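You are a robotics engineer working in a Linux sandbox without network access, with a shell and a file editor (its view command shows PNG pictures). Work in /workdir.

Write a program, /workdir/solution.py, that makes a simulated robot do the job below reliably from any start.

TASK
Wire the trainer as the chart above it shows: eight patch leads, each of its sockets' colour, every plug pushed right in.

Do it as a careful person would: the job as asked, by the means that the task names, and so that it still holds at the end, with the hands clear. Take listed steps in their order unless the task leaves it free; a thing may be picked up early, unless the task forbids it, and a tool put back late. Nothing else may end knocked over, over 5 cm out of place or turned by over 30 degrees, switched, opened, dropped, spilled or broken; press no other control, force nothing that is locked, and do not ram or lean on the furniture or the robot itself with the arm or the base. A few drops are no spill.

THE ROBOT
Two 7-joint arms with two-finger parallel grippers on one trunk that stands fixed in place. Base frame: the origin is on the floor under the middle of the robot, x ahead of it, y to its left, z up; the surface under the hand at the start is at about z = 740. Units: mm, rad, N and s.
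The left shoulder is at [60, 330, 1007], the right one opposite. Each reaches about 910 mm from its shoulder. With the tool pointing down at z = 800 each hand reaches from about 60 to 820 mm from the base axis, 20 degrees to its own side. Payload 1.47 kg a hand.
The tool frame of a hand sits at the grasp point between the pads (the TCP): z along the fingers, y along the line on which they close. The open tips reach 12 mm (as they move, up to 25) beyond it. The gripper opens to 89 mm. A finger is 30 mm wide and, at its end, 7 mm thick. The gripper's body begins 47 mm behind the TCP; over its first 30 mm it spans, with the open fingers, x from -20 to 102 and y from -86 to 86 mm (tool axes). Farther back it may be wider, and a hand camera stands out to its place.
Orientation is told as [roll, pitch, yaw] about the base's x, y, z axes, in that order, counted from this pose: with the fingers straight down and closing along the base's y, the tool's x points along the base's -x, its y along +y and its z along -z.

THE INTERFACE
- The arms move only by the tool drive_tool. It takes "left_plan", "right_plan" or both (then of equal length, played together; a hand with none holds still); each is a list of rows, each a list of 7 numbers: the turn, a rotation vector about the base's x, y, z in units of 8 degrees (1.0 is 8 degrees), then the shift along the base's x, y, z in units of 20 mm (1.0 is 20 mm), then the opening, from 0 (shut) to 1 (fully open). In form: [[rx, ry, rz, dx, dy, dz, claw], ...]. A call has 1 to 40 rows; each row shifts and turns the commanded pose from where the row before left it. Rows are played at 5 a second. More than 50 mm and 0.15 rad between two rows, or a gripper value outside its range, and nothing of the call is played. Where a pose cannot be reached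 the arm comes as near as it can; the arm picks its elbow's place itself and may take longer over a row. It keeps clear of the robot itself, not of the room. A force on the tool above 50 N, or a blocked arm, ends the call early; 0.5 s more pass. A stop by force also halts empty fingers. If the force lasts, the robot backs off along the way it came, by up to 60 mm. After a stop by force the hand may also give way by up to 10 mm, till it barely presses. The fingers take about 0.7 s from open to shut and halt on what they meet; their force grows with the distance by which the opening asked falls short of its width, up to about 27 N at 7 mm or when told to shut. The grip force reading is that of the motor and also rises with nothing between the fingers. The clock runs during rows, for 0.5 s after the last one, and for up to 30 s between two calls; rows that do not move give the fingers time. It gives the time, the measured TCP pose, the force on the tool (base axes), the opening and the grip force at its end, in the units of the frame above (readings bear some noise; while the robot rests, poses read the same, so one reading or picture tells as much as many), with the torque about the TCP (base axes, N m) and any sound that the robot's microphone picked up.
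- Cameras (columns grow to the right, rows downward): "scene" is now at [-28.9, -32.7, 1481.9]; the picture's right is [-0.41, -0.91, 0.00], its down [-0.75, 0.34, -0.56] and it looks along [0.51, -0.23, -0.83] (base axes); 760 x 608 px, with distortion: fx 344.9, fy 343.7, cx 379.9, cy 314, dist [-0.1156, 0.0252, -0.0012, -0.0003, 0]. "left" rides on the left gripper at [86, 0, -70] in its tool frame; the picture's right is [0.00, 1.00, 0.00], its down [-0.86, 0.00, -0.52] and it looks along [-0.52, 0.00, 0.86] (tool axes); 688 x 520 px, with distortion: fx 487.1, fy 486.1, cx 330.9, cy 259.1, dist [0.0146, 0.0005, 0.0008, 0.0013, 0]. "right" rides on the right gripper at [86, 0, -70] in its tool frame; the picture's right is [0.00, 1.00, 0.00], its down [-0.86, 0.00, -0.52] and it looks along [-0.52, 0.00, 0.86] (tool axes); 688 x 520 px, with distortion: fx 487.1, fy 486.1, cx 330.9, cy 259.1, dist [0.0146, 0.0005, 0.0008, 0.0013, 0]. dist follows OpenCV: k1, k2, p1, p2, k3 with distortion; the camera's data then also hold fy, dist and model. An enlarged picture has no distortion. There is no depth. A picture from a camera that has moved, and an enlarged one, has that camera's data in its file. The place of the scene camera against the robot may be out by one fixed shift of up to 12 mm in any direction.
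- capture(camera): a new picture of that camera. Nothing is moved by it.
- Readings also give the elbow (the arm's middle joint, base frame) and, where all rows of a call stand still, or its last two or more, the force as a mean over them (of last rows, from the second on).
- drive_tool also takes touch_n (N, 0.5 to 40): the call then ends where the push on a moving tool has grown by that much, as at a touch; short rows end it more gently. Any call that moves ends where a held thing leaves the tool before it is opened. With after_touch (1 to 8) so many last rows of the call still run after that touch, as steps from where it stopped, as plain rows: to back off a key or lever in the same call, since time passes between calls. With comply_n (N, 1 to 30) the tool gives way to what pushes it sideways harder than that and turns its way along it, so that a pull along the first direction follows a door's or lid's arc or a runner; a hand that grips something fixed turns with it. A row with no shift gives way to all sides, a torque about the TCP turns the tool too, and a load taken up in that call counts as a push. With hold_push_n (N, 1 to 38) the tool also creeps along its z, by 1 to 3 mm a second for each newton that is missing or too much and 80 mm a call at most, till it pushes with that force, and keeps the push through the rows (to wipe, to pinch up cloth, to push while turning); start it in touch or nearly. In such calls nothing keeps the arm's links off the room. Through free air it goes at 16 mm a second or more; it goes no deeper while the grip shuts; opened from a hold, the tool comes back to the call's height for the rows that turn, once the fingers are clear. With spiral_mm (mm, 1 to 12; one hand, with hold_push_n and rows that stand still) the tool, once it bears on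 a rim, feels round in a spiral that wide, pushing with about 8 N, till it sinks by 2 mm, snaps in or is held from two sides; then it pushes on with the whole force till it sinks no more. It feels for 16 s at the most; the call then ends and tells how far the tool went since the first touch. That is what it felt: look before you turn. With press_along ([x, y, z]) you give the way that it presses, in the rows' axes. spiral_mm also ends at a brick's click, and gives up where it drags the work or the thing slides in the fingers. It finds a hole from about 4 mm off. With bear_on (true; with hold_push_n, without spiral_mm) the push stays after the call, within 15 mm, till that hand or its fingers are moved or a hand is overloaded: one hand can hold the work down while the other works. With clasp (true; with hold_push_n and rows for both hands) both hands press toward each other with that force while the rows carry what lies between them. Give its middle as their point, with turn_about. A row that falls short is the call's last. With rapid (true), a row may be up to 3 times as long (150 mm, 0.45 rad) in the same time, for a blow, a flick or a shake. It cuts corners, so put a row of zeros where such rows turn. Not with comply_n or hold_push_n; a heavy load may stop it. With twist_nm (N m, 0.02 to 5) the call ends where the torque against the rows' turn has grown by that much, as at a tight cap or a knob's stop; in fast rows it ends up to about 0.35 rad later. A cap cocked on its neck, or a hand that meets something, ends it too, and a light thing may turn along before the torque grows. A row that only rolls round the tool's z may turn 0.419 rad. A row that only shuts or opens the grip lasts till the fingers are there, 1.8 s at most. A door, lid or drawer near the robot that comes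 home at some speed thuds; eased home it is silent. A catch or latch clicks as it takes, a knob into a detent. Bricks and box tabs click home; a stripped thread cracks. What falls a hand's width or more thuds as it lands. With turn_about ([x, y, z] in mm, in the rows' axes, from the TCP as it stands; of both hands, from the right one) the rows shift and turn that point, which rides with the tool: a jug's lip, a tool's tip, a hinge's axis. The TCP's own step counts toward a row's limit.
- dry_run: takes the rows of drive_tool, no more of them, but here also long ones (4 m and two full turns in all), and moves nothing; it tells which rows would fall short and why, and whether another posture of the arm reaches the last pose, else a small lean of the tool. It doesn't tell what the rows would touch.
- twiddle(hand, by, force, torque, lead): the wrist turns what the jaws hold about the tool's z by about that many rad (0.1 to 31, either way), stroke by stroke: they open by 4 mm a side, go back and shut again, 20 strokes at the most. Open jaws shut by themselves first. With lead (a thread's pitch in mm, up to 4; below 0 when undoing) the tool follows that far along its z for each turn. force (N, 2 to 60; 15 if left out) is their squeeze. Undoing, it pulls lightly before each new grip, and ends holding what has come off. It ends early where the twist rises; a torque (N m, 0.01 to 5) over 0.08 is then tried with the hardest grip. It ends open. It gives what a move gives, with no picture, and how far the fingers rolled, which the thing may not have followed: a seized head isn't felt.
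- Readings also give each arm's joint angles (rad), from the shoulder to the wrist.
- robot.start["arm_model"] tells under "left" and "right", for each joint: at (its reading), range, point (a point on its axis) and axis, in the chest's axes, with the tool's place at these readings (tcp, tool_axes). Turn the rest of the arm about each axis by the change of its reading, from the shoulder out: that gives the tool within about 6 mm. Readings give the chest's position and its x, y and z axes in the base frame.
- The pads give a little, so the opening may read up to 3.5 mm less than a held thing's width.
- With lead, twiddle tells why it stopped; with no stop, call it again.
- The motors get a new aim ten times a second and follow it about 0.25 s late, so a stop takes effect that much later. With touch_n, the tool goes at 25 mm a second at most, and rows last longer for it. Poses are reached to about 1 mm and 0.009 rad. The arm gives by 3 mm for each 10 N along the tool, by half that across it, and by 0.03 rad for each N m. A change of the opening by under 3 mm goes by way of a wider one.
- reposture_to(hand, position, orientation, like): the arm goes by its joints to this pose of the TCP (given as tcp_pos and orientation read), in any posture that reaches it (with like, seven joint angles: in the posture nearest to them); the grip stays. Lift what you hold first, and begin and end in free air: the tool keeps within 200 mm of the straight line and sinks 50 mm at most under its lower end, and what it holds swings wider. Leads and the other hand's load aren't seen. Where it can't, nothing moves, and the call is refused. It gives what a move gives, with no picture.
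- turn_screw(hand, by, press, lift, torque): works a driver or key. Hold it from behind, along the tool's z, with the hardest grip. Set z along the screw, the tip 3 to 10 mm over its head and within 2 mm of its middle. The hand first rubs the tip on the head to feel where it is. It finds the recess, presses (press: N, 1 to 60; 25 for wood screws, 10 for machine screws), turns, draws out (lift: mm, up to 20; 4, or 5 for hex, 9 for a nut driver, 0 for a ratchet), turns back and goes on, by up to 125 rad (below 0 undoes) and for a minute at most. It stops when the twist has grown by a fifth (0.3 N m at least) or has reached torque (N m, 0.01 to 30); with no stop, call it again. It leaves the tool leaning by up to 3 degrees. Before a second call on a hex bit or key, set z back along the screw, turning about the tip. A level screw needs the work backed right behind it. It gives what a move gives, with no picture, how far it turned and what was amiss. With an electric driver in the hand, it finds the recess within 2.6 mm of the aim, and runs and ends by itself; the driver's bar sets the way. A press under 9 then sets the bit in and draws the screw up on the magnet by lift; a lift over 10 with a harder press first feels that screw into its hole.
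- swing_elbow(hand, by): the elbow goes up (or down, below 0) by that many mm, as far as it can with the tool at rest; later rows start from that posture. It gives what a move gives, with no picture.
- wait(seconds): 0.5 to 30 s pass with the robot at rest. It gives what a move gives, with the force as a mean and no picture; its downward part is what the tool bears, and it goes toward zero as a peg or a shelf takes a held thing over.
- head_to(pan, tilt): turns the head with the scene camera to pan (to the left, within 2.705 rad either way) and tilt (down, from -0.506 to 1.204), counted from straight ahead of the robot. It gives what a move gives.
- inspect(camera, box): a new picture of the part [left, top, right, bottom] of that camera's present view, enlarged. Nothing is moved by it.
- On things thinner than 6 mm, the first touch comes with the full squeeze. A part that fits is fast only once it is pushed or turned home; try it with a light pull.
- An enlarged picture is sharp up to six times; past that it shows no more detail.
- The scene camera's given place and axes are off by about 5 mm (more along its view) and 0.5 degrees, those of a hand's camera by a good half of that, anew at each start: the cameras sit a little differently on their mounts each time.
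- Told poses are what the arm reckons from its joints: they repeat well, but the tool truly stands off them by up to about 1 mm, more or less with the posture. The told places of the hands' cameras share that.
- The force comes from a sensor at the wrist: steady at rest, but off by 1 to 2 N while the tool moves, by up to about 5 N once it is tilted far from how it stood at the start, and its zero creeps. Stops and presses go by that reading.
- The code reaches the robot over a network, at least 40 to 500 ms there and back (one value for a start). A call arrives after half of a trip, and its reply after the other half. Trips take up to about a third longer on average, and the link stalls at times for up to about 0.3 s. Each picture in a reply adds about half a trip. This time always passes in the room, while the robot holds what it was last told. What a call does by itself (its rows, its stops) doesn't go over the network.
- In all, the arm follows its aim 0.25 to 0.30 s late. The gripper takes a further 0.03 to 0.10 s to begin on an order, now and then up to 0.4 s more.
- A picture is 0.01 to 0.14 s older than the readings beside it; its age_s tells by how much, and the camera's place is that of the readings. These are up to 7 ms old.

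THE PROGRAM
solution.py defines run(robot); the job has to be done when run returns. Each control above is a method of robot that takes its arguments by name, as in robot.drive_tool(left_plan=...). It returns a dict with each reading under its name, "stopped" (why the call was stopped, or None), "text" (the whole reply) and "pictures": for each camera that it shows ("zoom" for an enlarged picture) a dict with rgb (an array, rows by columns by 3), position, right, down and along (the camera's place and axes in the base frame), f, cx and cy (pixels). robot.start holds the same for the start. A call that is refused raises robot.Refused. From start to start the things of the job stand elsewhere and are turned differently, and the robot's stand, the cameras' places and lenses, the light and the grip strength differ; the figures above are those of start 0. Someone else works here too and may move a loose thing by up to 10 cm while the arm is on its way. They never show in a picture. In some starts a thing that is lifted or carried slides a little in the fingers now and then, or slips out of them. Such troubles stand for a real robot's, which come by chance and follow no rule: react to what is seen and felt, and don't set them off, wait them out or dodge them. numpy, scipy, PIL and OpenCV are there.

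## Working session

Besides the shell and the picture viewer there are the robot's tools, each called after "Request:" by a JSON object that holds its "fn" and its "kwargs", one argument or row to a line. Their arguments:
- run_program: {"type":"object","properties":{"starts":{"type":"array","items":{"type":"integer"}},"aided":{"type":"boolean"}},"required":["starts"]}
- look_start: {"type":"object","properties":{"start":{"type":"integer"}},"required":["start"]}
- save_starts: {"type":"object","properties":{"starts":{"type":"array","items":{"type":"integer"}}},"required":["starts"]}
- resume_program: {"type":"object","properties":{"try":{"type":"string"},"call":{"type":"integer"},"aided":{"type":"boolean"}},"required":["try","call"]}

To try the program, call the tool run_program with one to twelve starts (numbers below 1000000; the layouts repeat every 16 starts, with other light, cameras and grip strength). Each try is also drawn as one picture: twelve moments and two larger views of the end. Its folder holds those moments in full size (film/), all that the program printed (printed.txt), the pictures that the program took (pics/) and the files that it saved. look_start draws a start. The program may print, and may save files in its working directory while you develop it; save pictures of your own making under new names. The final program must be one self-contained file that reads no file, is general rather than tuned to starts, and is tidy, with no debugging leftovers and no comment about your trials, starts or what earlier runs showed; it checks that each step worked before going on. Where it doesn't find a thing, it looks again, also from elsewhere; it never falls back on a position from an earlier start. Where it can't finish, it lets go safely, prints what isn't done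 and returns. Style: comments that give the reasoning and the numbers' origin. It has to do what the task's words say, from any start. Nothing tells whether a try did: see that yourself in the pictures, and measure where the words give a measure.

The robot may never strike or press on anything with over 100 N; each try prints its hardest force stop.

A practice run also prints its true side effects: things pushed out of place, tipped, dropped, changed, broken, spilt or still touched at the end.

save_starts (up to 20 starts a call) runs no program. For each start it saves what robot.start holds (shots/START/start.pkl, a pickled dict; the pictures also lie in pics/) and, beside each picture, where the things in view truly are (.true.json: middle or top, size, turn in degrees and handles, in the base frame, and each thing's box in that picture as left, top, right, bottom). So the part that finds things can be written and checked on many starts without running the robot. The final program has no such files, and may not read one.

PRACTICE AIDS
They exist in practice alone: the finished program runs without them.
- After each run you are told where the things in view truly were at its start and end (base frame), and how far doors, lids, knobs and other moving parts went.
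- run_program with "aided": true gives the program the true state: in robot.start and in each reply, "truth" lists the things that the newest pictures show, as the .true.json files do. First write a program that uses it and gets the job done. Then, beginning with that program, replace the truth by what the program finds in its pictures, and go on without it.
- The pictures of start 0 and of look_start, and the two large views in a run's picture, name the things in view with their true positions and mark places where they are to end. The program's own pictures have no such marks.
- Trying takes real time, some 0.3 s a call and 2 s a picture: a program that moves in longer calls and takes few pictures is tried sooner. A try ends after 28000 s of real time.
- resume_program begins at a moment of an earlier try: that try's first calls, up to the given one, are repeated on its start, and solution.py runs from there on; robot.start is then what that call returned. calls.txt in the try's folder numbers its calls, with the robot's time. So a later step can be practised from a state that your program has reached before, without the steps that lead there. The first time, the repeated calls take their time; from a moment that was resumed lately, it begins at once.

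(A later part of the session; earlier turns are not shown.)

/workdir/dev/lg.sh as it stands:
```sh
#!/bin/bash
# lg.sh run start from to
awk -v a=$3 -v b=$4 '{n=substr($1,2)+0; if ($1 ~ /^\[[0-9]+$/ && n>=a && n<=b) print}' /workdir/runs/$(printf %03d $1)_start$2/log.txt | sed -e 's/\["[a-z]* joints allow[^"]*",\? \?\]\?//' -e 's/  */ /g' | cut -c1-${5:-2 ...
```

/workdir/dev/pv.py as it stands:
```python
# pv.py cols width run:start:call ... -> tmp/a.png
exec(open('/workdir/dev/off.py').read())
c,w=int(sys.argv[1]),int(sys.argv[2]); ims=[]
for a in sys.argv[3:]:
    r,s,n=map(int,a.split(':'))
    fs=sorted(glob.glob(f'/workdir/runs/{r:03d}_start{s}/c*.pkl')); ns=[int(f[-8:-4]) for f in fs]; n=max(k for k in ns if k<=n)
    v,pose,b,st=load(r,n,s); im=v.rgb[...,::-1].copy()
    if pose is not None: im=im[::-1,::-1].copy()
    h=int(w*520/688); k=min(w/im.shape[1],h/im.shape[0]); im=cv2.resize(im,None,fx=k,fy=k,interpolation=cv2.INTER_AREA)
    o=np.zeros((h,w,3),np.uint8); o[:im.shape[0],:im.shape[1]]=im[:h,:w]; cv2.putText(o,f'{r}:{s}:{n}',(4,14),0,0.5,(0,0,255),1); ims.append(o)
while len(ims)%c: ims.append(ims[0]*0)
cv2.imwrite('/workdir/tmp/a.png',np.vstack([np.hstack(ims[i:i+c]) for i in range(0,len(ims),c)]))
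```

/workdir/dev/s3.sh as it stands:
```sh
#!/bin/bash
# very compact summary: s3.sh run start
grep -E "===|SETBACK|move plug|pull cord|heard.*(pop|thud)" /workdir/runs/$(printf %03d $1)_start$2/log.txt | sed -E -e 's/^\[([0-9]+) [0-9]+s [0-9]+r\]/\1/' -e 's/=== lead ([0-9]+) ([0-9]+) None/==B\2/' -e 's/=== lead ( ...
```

```bash
cd /workdir; for s in 16 17 18 19 21 23 25 26 28 29 30 31; do echo "--- $s"; dev/s3.sh 16 $s 50; done
```

```text
--- 16
 B12@15 B13@47 B14@75 T5@100 B15@123 T6@149 T7@172 {229 !! the pin didn't go into socket 7} T7@235 {245 move plug green [-145 -142 6 ]} {259 !! not taken} T7@260 {264 move plug green [-174 77 6 ]} {277 !! not taken} T7@278 {281 move plug green [-173 131 6 ]} {297 !! not taken} T7@298 {311 !! the green plug isn't where it was} T7@312 {366 !! the pin didn't go into socket 7} T7@372 B11@405 T3@448 B10@473 T4@513 T2@537 B9@562 B8@596 {613 !! no blue lead could be taken} B8@614 {634 !! no blue lead could be taken} B8@635 {654 !! STOP the force on the tool passed its limit} B8@660 {671 !! no way to the blue plug} B8@672 T1@705 T0@728
--- 17
 B12@12 B13@44 B14@75 T5@111 B15@135 {197 !! the pin didn't go into socket 15} {198 !! the right hand fell short of its pose} B15@200 {201 THUD} T6@233 B11@257 T3@296 {300 move plug yellow [-162 -229 6 ]} {314 !! not taken} T3@315 T7@341 B10@371 T4@403 {428 !! the yellow plug didn't snap into socket 4} T4@433 {436 move plug yellow [-162 -111 6 ]} {453 !! STOP touch} T4@454 T2@492 B9@516 B8@548 T1@594 T0@618
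--- 18
 B12@11 B13@45 B14@80 T5@122 {127 !! no way to the green plug} T5@128 {131 move plug green [-157 -276 6 ]} {143 !! not taken} T5@144 {146 move plug green [-151 -247 6 ]} {158 !! not taken} T5@159 {161 move plug green [-175 -276 6 ]} {174 !! not taken} T5@175 B15@202 {224 !! the green plug slipped out of the fingers} B15@228 {246 THUD} {246 !! STOP the held thing left the tool; the comm} B15@248 {261 THUD} {261 !! STOP the held thing left the tool; the comm} B15@263 {280 !! the left hand fell short of its pose} {281 !! the left hand fell short of its pose} {282 THUD} B15@283 T6@328 T7@356 {369 !! not taken} T7@370 {382 !! not taken} T7@383 {395 !! not taken} T7@396 {405 move plug green [-260 -70 6 ]} {406 !! no way to the green plug} T7@407 {416 move plug green [-260 -70 6 ]} {426 !! the green plug isn't where it was} T7@427 {439 move plug green [-259 -70 6 ]} {452 !! the green plug isn't where it was} T7@453 {464 move plug green [-259 -69 6 ]} {465 !! no way to the green plug} T7@466 {475 move plug green [-259 -69 6 ]} {489 !! the green plug isn't where it was} T7@490 {503 !! not taken} T7@504 {514 !! not taken} T7@515 {525 !! not taken} T7@526 {536 !! not taken} B11@537 T3@570 B10@595 T4@620 {671 !! the pin didn't go into socket 4} T4@676 T2@724 B9@750 B8@779 T1@820 T0@865
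--- 19
 B12@13 B13@50 B14@83 T5@109 B15@137 {149 !! the fingers didn't close on the green lead } B15@152 {163 !! the fingers didn't close on the green lead } B15@166 T6@192 B11@219 T3@250 T7@277 B10@302 T4@332 T2@357 {383 !! the yellow plug slipped out of the fingers} T2@387 {398 !! not taken} T2@399 {409 !! not taken} T2@410 {420 !! not taken} T2@421 {431 !! not taken} T2@432 {442 !! not taken} T2@443 {453 !! not taken} T2@454 {464 !! not taken} T2@465 {475 !! not taken} T2@476 {486 !! not taken} T2@487 {497 !! not taken} T2@498 {508 !! not taken} B9@509 B8@541 T1@568 T0@592
--- 21
 B12@12 B13@44 B14@74 T5@101 B15@125 T6@155 T7@180 B11@205 T3@240 {245 move plug yellow [-145 -190 6 ]} {259 !! not taken} B10@260 T4@295 T2@320 {339 !! the fingers didn't close on the yellow lead} T2@342 {352 !! the fingers didn't close on the yellow lead} T2@355 {370 !! STOP touch} T2@371 {405 !! the yellow plug slipped out of the fingers} T2@409 {427 !! the yellow plug isn't where it was} T2@428 {439 !! the yellow plug isn't where it was} T2@440 {452 !! the yellow plug isn't where it was} T2@453 {456 move plug yellow [-61 96 6 ]} {471 !! not taken} T2@472 T3@505 {518 !! not taken} T3@519 {529 !! not taken} T3@530 {540 !! not taken} T3@541 {551 !! not taken} T3@552 {562 !! not taken} T3@563 {573 !! not taken} T3@574 {584 !! not taken} T3@585 {595 !! not taken} T3@596 {606 !! not taken} T3@607 {617 !! not taken} T3@618 {628 !! not taken} B9@629 B8@660 T1@697 T0@724
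--- 23
 B12@11 B13@43 B14@80 T5@110 B15@134 T6@167 T7@191 B11@221 T3@252 {267 !! the fingers didn't close on the yellow lead} T3@270 {290 !! the fingers didn't close on the yellow lead} B10@293 T4@320 T2@345 {364 !! the fingers didn't close on the yellow lead} T2@367 {378 !! the fingers didn't close on the yellow lead} T2@381 {396 !! STOP touch} T2@397 T3@427 {438 move plug yellow [ -81 -202 6 ]} {444 !! the fingers came down on something} T3@447 {451 move plug yellow [ -81 -201 6 ]} {457 !! the fingers came down on something} T3@460 {464 move plug yellow [ -81 -201 6 ]} {467 !! the right arm was stopped: stopped (right h} T3@470 {473 move plug yellow [ -81 -200 6 ]} {479 !! the fingers came down on something} T3@482 {486 move plug yellow [ -81 -201 6 ]} {492 !! the fingers came down on something} T3@495 {500 !! not taken} T3@501 {505 !! not taken} T3@506 {510 !! not taken} T3@511 {515 !! not taken} T3@516 {520 !! not taken} B9@521 B8@553 T1@584 T0@609
--- 25
 B12@12 B13@45 B14@74 T5@101 B15@125 T6@153 T7@177 {194 !! the fingers didn't close on the green lead } T7@197 {243 !! the pin didn't go into socket 7} T7@248 B11@274 T3@304 {320 !! the yellow plug slipped out of the fingers} T3@322 B10@355 T4@396 {414 !! the fingers didn't close on the yellow lead} T4@417 T2@440 {452 !! not taken} T2@453 {463 !! not taken} T2@464 {474 !! not taken} T2@475 {485 !! not taken} T2@486 {496 !! not taken} T2@497 {507 !! not taken} T2@508 {518 !! not taken} T2@519 {529 !! not taken} T2@530 {540 !! not taken} T2@541 {551 !! not taken} T2@552 {562 !! not taken} T2@563 {573 !! not taken} B9@574 B8@603 T1@634 T0@659 {662 move plug red [-164 -10 6 ]} {666 !! the fingers came down on something} T0@669 {671 move plug red [-164 -9 6 ]} {674 !! the left hand fell short of its pose} T0@677 {679 move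 plug red [-164 -9 6 ]} {684 !! the left hand fell short of its pose} T0@687 {692 move plug red [-164 -10 6 ]} {699 !! the fingers came down on something} T0@702 {706 move plug red [-164 -10 6 ]} {720 !! not taken} T0@721
--- 26
 B12@17 B13@50 B14@87 {132 !! the green plug didn't snap into socket 14} B14@137 T5@164 {206 !! the green plug didn't snap into socket 5} T5@211 B15@234 T6@272 T7@297 B11@331 T3@360 {375 !! the fingers didn't close on the yellow lead} T3@378 B10@406 T4@432 T2@457 B9@481 B8@510 {512 move plug blue [ 30 294 6 ]} {524 !! a lead had to be moved first} B8@525 T1@550 T0@575
--- 28
 B12@11 B13@46 B14@81 T5@108 {111 move plug green [-125 -174 6 ]} {125 !! not taken} T5@126 B15@150 T6@181 T7@205 {208 move plug green [-198 81 6 ]} {220 !! not taken} T7@221 B11@245 T3@276 {281 !! not taken} T3@282 {284 move plug yellow [-113 -121 6 ]} {288 !! the right arm was stopped: stopped (right h} T3@291 {296 pull cord yellow [-138 67 1]} {307 !! not taken} T3@308 {317 move plug yellow [-113 -122 6 ]} {332 !! the right hand fell short of its pose} T3@333 B10@363 T4@401 {406 pull cord yellow [-127 209 1]} {409 !! the fingers came down on something} T4@412 {416 pull cord yellow [-127 209 1]} {419 !! the fingers came down on something} T4@422 {427 pull cord yellow [-127 209 1]} {431 !! the fingers came down on something} T4@434 {438 !! not taken} T4@439 {443 !! not taken} T4@444 {448 !! not taken} T4@449 {453 !! not taken} T4@454 {458 !! not taken} T4@459 {463 pull cord yellow [-126 209 1]} {470 !! the fingers didn't close on the yellow lead} T4@473 {477 pull cord yellow [-116 209 1]} {481 !! the fingers came down on something} T4@484 {488 pull cord yellow [-116 209 1]} {496 !! the fingers didn't close on the yellow lead} T4@499 {503 pull cord yellow [-115 209 1]} {506 !!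 the fingers came down on something} T2@509 {541 !! the yellow plug slipped out of the fingers} T2@545 {556 !! not taken} T2@557 {567 !! not taken} T2@568 {578 !! not taken} T2@579 {589 !! not taken} T2@590 {600 !! not taken} T2@601 {611 !! not taken} T2@612 {622 !! not taken} T2@623 {633 !! not taken} T2@634 {644 !! not taken} T2@645 {655 !! not taken} T2@656 {666 !! not taken} B9@667 B8@698 {704 pull cord blue [131 242 1]} {714 !! a lead had to be moved first} B8@717 T1@743 {758 !! the fingers didn't close on the blue lead a} T1@761 {782 !! STOP the held thing left the tool; the comm} T1@786 {798 !! not taken} T1@799 {807 move plug blue [-33 216 6 ]} {814 !! the blue plug isn't where it was} T1@815 {825 !! not taken} T1@826 {836 !! not taken} T1@837 {847 !! not taken} T1@848 {858 !! not taken} T1@859 {869 !! not taken} T1@870 {880 !! not taken} T1@881 {892 !! not taken} T0@893
--- 29
 B12@11 B13@44 B14@79 T5@106 B15@131 T6@168 {171 move plug green [-171 -309 6 ]} {183 !! not taken} T6@184 T7@211 {215 move plug green [-195 -231 6 ]} {233 !! STOP touch} T7@234 B11@263 B10@304 T4@330 T2@355 {367 !! the fingers didn't close on the yellow lead} T2@370 T3@393 {442 !! the pin didn't go into socket 3} T3@447 B9@471 B8@500 T1@525 T0@549
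--- 30
 B12@13 B13@46 B14@77 T5@103 B15@127 T6@156 T7@180 {196 !! the fingers didn't close on the green lead } T7@199 {214 !! the fingers didn't close on the green lead } T7@217 {232 THUD} {233 !! the fingers didn't close on the green lead } T7@236 {251 !! STOP touch} T7@252 {264 !! the fingers didn't close on the green lead } T7@267 {277 !! the fingers didn't close on the green lead } T7@280 {296 !! STOP touch} T7@297 {321 !! STOP touch} B11@322 T3@363 T7@388 {405 !! the right arm was stopped: stopped (right h} T7@407 {420 !! the fingers didn't close on the green lead } T7@423 {434 !! the fingers didn't close on the green lead } T7@437 {438 THUD} {456 !! the left hand can't be turned with the lead} B10@462 T4@491 T2@516 B9@540 {554 !! STOP the held thing left the tool; the comm} B9@556 B8@589 T1@618 T0@645
--- 31
 B12@12 B13@46 B14@77 T5@104 B15@128 T6@154 T7@183 B11@211 T3@241 {257 !! the fingers didn't close on the yellow lead} T3@260 B10@290 T4@318 T2@343 B9@367 B8@400 {404 pull cord blue [142 310 1]} {414 !! a lead had to be moved first} B8@417 T1@452 {457 pull cord blue [-160 255 1]} {467 !! not taken} T1@468 {470 move plug blue [-160 -75 6 ]} {484 !! not taken} T1@485 T0@512
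```

```bash
cd /workdir; for p in 19:149 19:163 21:339 21:352 23:267 23:290 23:364 23:378 25:194 25:414 26:375 29:367 30:196 30:214 31:257 28:758; do s=${p%:*}; n=${p#*:}; echo "--- $p"; dev/lg.sh 16 $s $((n-12)) $n 260 | grep -E "take|touch \[|close look|drive_tool" | tail -8 | grep -E "take|touch \[|close| w [0-9]\.| w 1[0-6]" | cut -c1-200| sed -e 's/ q \[.*//' ; done
```

```text
--- 19:149
[143 314s 546r] close look [([3.7, -4.7], np.float64(0.78))]
[146 320s 550r] touch [-0.08 -0.32 -2.61]
[148 320s 554r] drive_tool right 1.9s 2.5r [727.3 -97.9 773.1] F [ 1.2 -0.7 6.4] w 2.3
--- 19:163
[157 339s 578r] close look [([2.5, -3.0], np.float64(0.79))]
[160 345s 585r] touch [-0.11 -0.35 -2.71]
[162 345s 590r] drive_tool right 1.9s 2.6r [717.6 -93.1 772.1] F [ 0.1 -1.3 6.5] w 2.3
--- 21:339
[333 727s 1240r] close look [([-2.5, -3.8], np.float64(0.5)), ([0.0, 3.0], np.float64(0.55)), ([0.2, 3.9], np.float64(0.68))]
[336 734s 1257r] touch [-0.17 0.21 2.96]
[338 734s 1264r] drive_tool right 1.9s 4.5r [328.8 -29. 773.1] F [0.3 1.2 1.2] w 0.0
--- 21:352
[344 744s 1284r] take right yellow [-168.02 -133.88 6.5 ] [-0.02 -1. 0. ] Grip(slant=60.0, twist=0, behind=19.0, opening=26.0) (0.0, 0.0) 0.28403055290591017
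[346 748s 1290r] close look [([0.6, 2.2], np.float64(0.84))]
[349 756s 1306r] touch [0.38 0.02 2.06]
[351 756s 1313r] drive_tool right 2.0s 4.7r [337.5 -41.5 773.6] F [-0.3 1.9 3.9] w 0.0
--- 23:267
[261 534s 1010r] close look [([4.8, 1.1], np.float64(0.7))]
[264 540s 1029r] touch [0.23 0.2 2.54]
[266 540s 1035r] drive_tool right 1.5s 4.6r [355.9 -7.4 772.8] F [-0.1 2. 3.1] w 0.0
--- 23:290
[284 566s 1090r] close look [([1.9, 0.8], np.float64(0.46)), ([2.2, 3.0], np.float64(0.78))]
[287 572s 1103r] touch [ 0.21 -0.3 0.24]
[289 572s 1110r] drive_tool right 1.5s 4.2r [325.2 107.3 771.6] F [0.5 1.8 3.8] w 2.9
--- 23:364
[358 705s 1348r] close look [([-1.7, -4.5], np.float64(0.54)), ([0.2, -0.7], np.float64(0.48)), ([0.1, 1.1], np.float64(0.81))]
[361 711s 1365r] touch [0.76 0.77 3.54]
[363 711s 1370r] drive_tool right 1.6s 3.5r [326.6 91.1 772.6] F [0. 0.5 0.1] w 0.0
--- 23:378
[372 725s 1394r] close look [([1.4, 3.1], np.float64(0.81))]
[375 731s 1412r] touch [0.04 0.45 0.04]
[377 731s 1419r] drive_tool right 1.5s 5.0r [332.4 78.9 771.2] F [0.2 1.7 4. ] w 2.3
--- 25:194
[188 372s 698r] close look [([0.3, -0.7], np.float64(0.54)), ([0.5, -0.6], np.float64(0.84))]
[191 377s 705r] touch [-0.13 -0.36 3.85]
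[193 377s 709r] drive_tool left 1.4s 2.7r [415.7 28.1 773.8] F [ 0.1 -1.9 1.8] w 0.0
--- 25:414
[408 775s 1484r] close look [([-1.2, -1.8], np.float64(0.51)), ([-1.0, -1.8], np.float64(0.64))]
[411 780s 1499r] touch [0.34 1.04 3.45]
[413 780s 1505r] drive_tool right 1.4s 3.9r [417.9 -91. 772.7] F [0.4 0.5 1.3] w 0.0
--- 26:375
[369 726s 1336r] close look [([0.7, 2.2], np.float64(0.81))]
[372 731s 1346r] touch [0.75 0.16 0.25]
[374 731s 1352r] drive_tool left 1.6s 3.6r [462.2 63.8 772.7] F [0.3 3.6 7.9] w 2.3
--- 29:367
[358 795s 1381r] take left yellow [-179.81 -137.32 6.5 ] [-0.05 -1. 0. ] Grip(slant=60.0, twist=0, behind=19.0, opening=26.0) (0.0, 0.0) 1.9775517766869954
[361 802s 1390r] close look [([1.3, 2.2], np.float64(0.65))]
[364 808s 1407r] touch [ 0.16 -0.06 0.78]
[366 808s 1414r] drive_tool left 1.9s 4.7r [378.7 207.2 772.7] F [-0.6 2.8 8.8] w 2.3
--- 30:196
[190 376s 668r] close look [([0.4, 0.9], np.float64(0.74))]
[193 381s 676r] touch [-0.14 0.16 0.28]
[195 381s 680r] drive_tool left 1.3s 2.6r [276. -35.4 770.7] F [ 0.5 -1.2 4.1] w 2.2
--- 30:214
[208 404s 710r] close look [([0.6, -1.2], np.float64(0.5)), ([0.7, -1.4], np.float64(0.8))]
[211 409s 718r] touch [-0.11 0.33 3.18]
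[213 409s 722r] drive_tool right 1.2s 1.8r [274.5 -22.2 771.9] F [0.5 0.4 2. ] w 0.0
--- 31:257
[251 546s 935r] close look [([-1.4, -0.7], np.float64(0.79))]
[254 552s 943r] touch [-0.44 -0.19 0.41]
[256 552s 950r] drive_tool left 2.1s 4.9r [532.6 -13.2 772.2] F [0.7 0.9 4.1] w 2.9
--- 28:758
[752 1425s 2386r] close look [([0.7, 1.4], np.float64(0.78))]
[755 1431s 2392r] touch [ 0.67 0.42 -2.2 ]
[757 1431s 2396r] drive_tool right 1.5s 2.8r [490.3 41.9 772.1] F [-0.5 1.8 7.7] w 2.0
```

```bash
cd /workdir; python dev/pv.py 4 480 16:19:149 16:19:163 16:21:339 16:21:352 16:23:267 16:23:290 16:23:364 16:23:378 16:25:194 16:25:414 16:26:375 16:29:367 16:30:196 16:30:214 16:31:257 16:28:758
```

```text
(no output)
```

View /workdir/tmp/a.png

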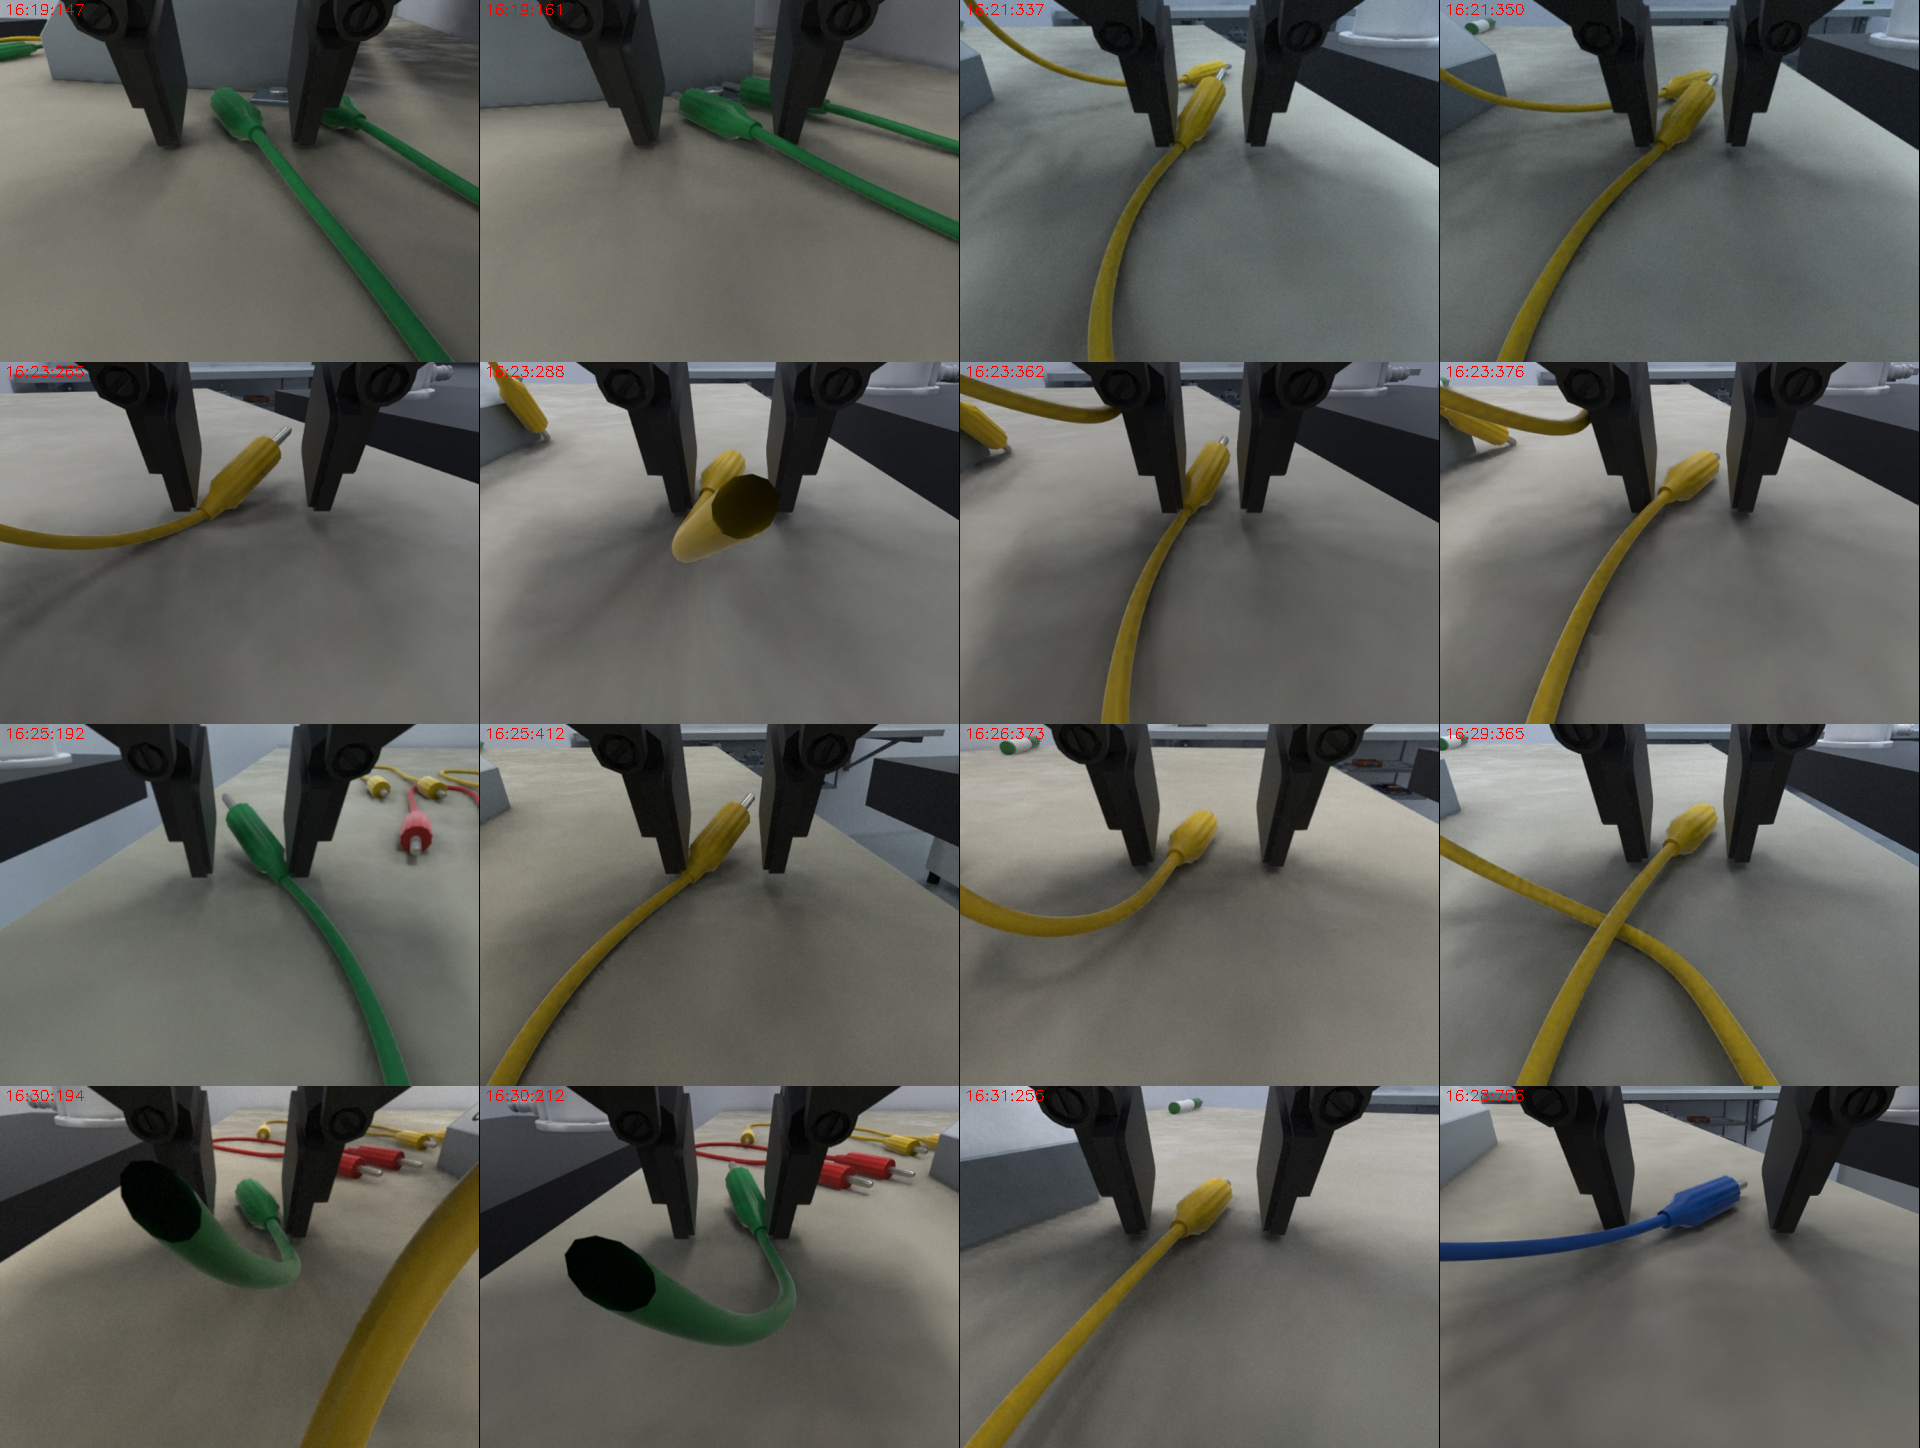

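```bash
cd /workdir; cat dev/off.py; for p in 21:352 23:378 29:367 31:257 26:375 25:414; do s=${p%:*}; n=${p#*:}; echo "--- $p"; dev/lg.sh 16 $s $((n-16)) $n 260 | grep -E "take|free plug [0-9]" | cut -c1-200; done; python dev/pv.py 4 480 16:21:343 16:21:346 16:21:350 16:21:354 16:29:357 16:29:361 16:29:365 16:29:369 16:31:244 16:31:251 16:31:255 16:31:259
```

```text
import glob,sys,os
for _f in sorted(glob.glob('/workdir/src/*.py')): exec(compile(open(_f).read(),_f,'exec'))
exec(open('/workdir/dev/devlib.py').read())
def load(run,n,st="*"):
    s=pickle.load(open(glob.glob(f'/workdir/runs/{run:03d}_start{st}/c{n:04d}.pkl')[0],'rb')); (cam,p),=s['pictures'].items(); p['rgb']=cv2.imdecode(p['rgb'],1)[...,::-1].copy(); v=View(p); pose=None
    if cam in HANDS:
        pose=(np.array(s[cam+'_tcp_pos']),Rotation.from_euler('xyz',s[cam+'_orientation']).as_matrix()@TOOL_DOWN)
        if cam in s['mounts']: m=Mount(p,pose); m.eye,m.axes=s['mounts'][cam]; v=m.view(p,pose,s[cam+'_grip_width'])
    return v,pose,(Bench(*s['bench']) if s['bench'] else None),s
def start(s): return pickle.load(open(f'/workdir/shots/{s}/start.pkl','rb'))
DEV['file']='/dev/stdout'

cols=[{'r':'red','b':'blue','y':'yellow','g':'green'}[k] for k in 'rbyyygggbryygygg']
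def draw(v,plugs,mask=None,k=1):
    im=v.rgb[...,::-1].copy()
    if mask is not None: im[mask>0]=im[mask>0]//2
    im=cv2.resize(im,None,fx=k,fy=k,interpolation=cv2.INTER_CUBIC)
    P=lambda p:((v.project(p)+0.5)*k-0.5)
    for p in plugs:
        cv2.polylines(im,[(cv2.convexHull(P(p.rims()).astype(np.float32))*16).astype(np.int32)],True,(255,0,255),1,cv2.LINE_AA,4)
        a,b=P(p.at(np.array([0,-16.]))).astype(int); cv2.line(im,tuple(a),tuple(b),(255,255,0),1); cv2.putText(im,'%.2f'%p.outline,tuple(b),0,0.4,(0,0,0),1)
    return im
--- 21:352
[344 744s 1284r] free plug 13 [-179.18 -200.71 6.5 ] [-0.58 -0.81 0. ] expected [-201.54 -228.37 6.5 ] [-0.52 -0.85 0. ]
[344 744s 1284r] free plug 11 [-168.02 -133.88 6.5 ] [-0.02 -1. 0. ] expected [-179.8 -121.61 6.5 ] [-0.13 -0.99 0. ]
[344 744s 1284r] take right yellow [-168.02 -133.88 6.5 ] [-0.02 -1. 0. ] Grip(slant=60.0, twist=0, behind=19.0, opening=26.0) (0.0, 0.0) 0.28403055290591017
--- 23:378
[369 720s 1386r] free plug 11 [-180.32 -118.17 6.5 ] [-0.12 -0.99 0. ] expected [-185.05 -102.81 6.5 ] [-0.15 -0.99 0. ]
[369 720s 1387r] take right yellow [-180.32 -118.17 6.5 ] [-0.12 -0.99 0. ] Grip(slant=60.0, twist=0, behind=19.0, opening=26.0) (0.0, 0.0) 0.37035634813810936
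--- 29:367
[358 795s 1381r] free plug 13 [-146.98 84.02 6.5 ] [0.73 0.68 0. ] expected [-146.6 84.47 6.5 ] [0.74 0.67 0. ]
[358 795s 1381r] free plug 11 [-179.81 -137.32 6.5 ] [-0.05 -1. 0. ] expected [-179.97 -136.82 6.5 ] [-0.04 -1. 0. ]
[358 795s 1381r] take left yellow [-179.81 -137.32 6.5 ] [-0.05 -1. 0. ] Grip(slant=60.0, twist=0, behind=19.0, opening=26.0) (0.0, 0.0) 1.9775517766869954
--- 31:257
[244 528s 916r] free plug 13 [-110.83 -200.5 6.5 ] [ 0.19 -0.98 0. ] expected [-107.02 -209.89 6.5 ] [ 0.33 -0.94 0. ]
[245 532s 919r] take left yellow [-110.83 -200.5 6.5 ] [ 0.19 -0.98 0. ] Grip(slant=60.0, twist=18, behind=19.0, opening=36.8) (0.0, 0.0) 3.8555674954560164
--- 26:375
[359 709s 1317r] free plug 11 [-184.51 184.38 6.5 ] [-0.15 0.99 0. ] expected [-195. 193. 6.5] [-0. 1. 0.]
[364 717s 1326r] free plug 13 [-148.92 -231.08 6.5 ] [-0.24 -0.97 0. ] expected [-164.13 -229.65 6.5 ] [-0.04 -1. 0. ]
[365 720s 1329r] take left yellow [-148.92 -231.08 6.5 ] [-0.24 -0.97 0. ] Grip(slant=60.0, twist=18, behind=19.0, opening=36.8) (0.0, 0.0) 5.754964741017988
--- 25:414
[400 759s 1464r] free plug 10 [-189.92 -81.29 6.5 ] [-0.13 -0.99 0. ] expected [-195. -79. 6.5] [-0. -1. 0.]
[402 767s 1471r] take right yellow [-189.92 -81.29 6.5 ] [-0.13 -0.99 0. ] Grip(slant=60.0, twist=0, behind=19.0, opening=26.0) (0.0, 0.0) 0.23765275979322514
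```

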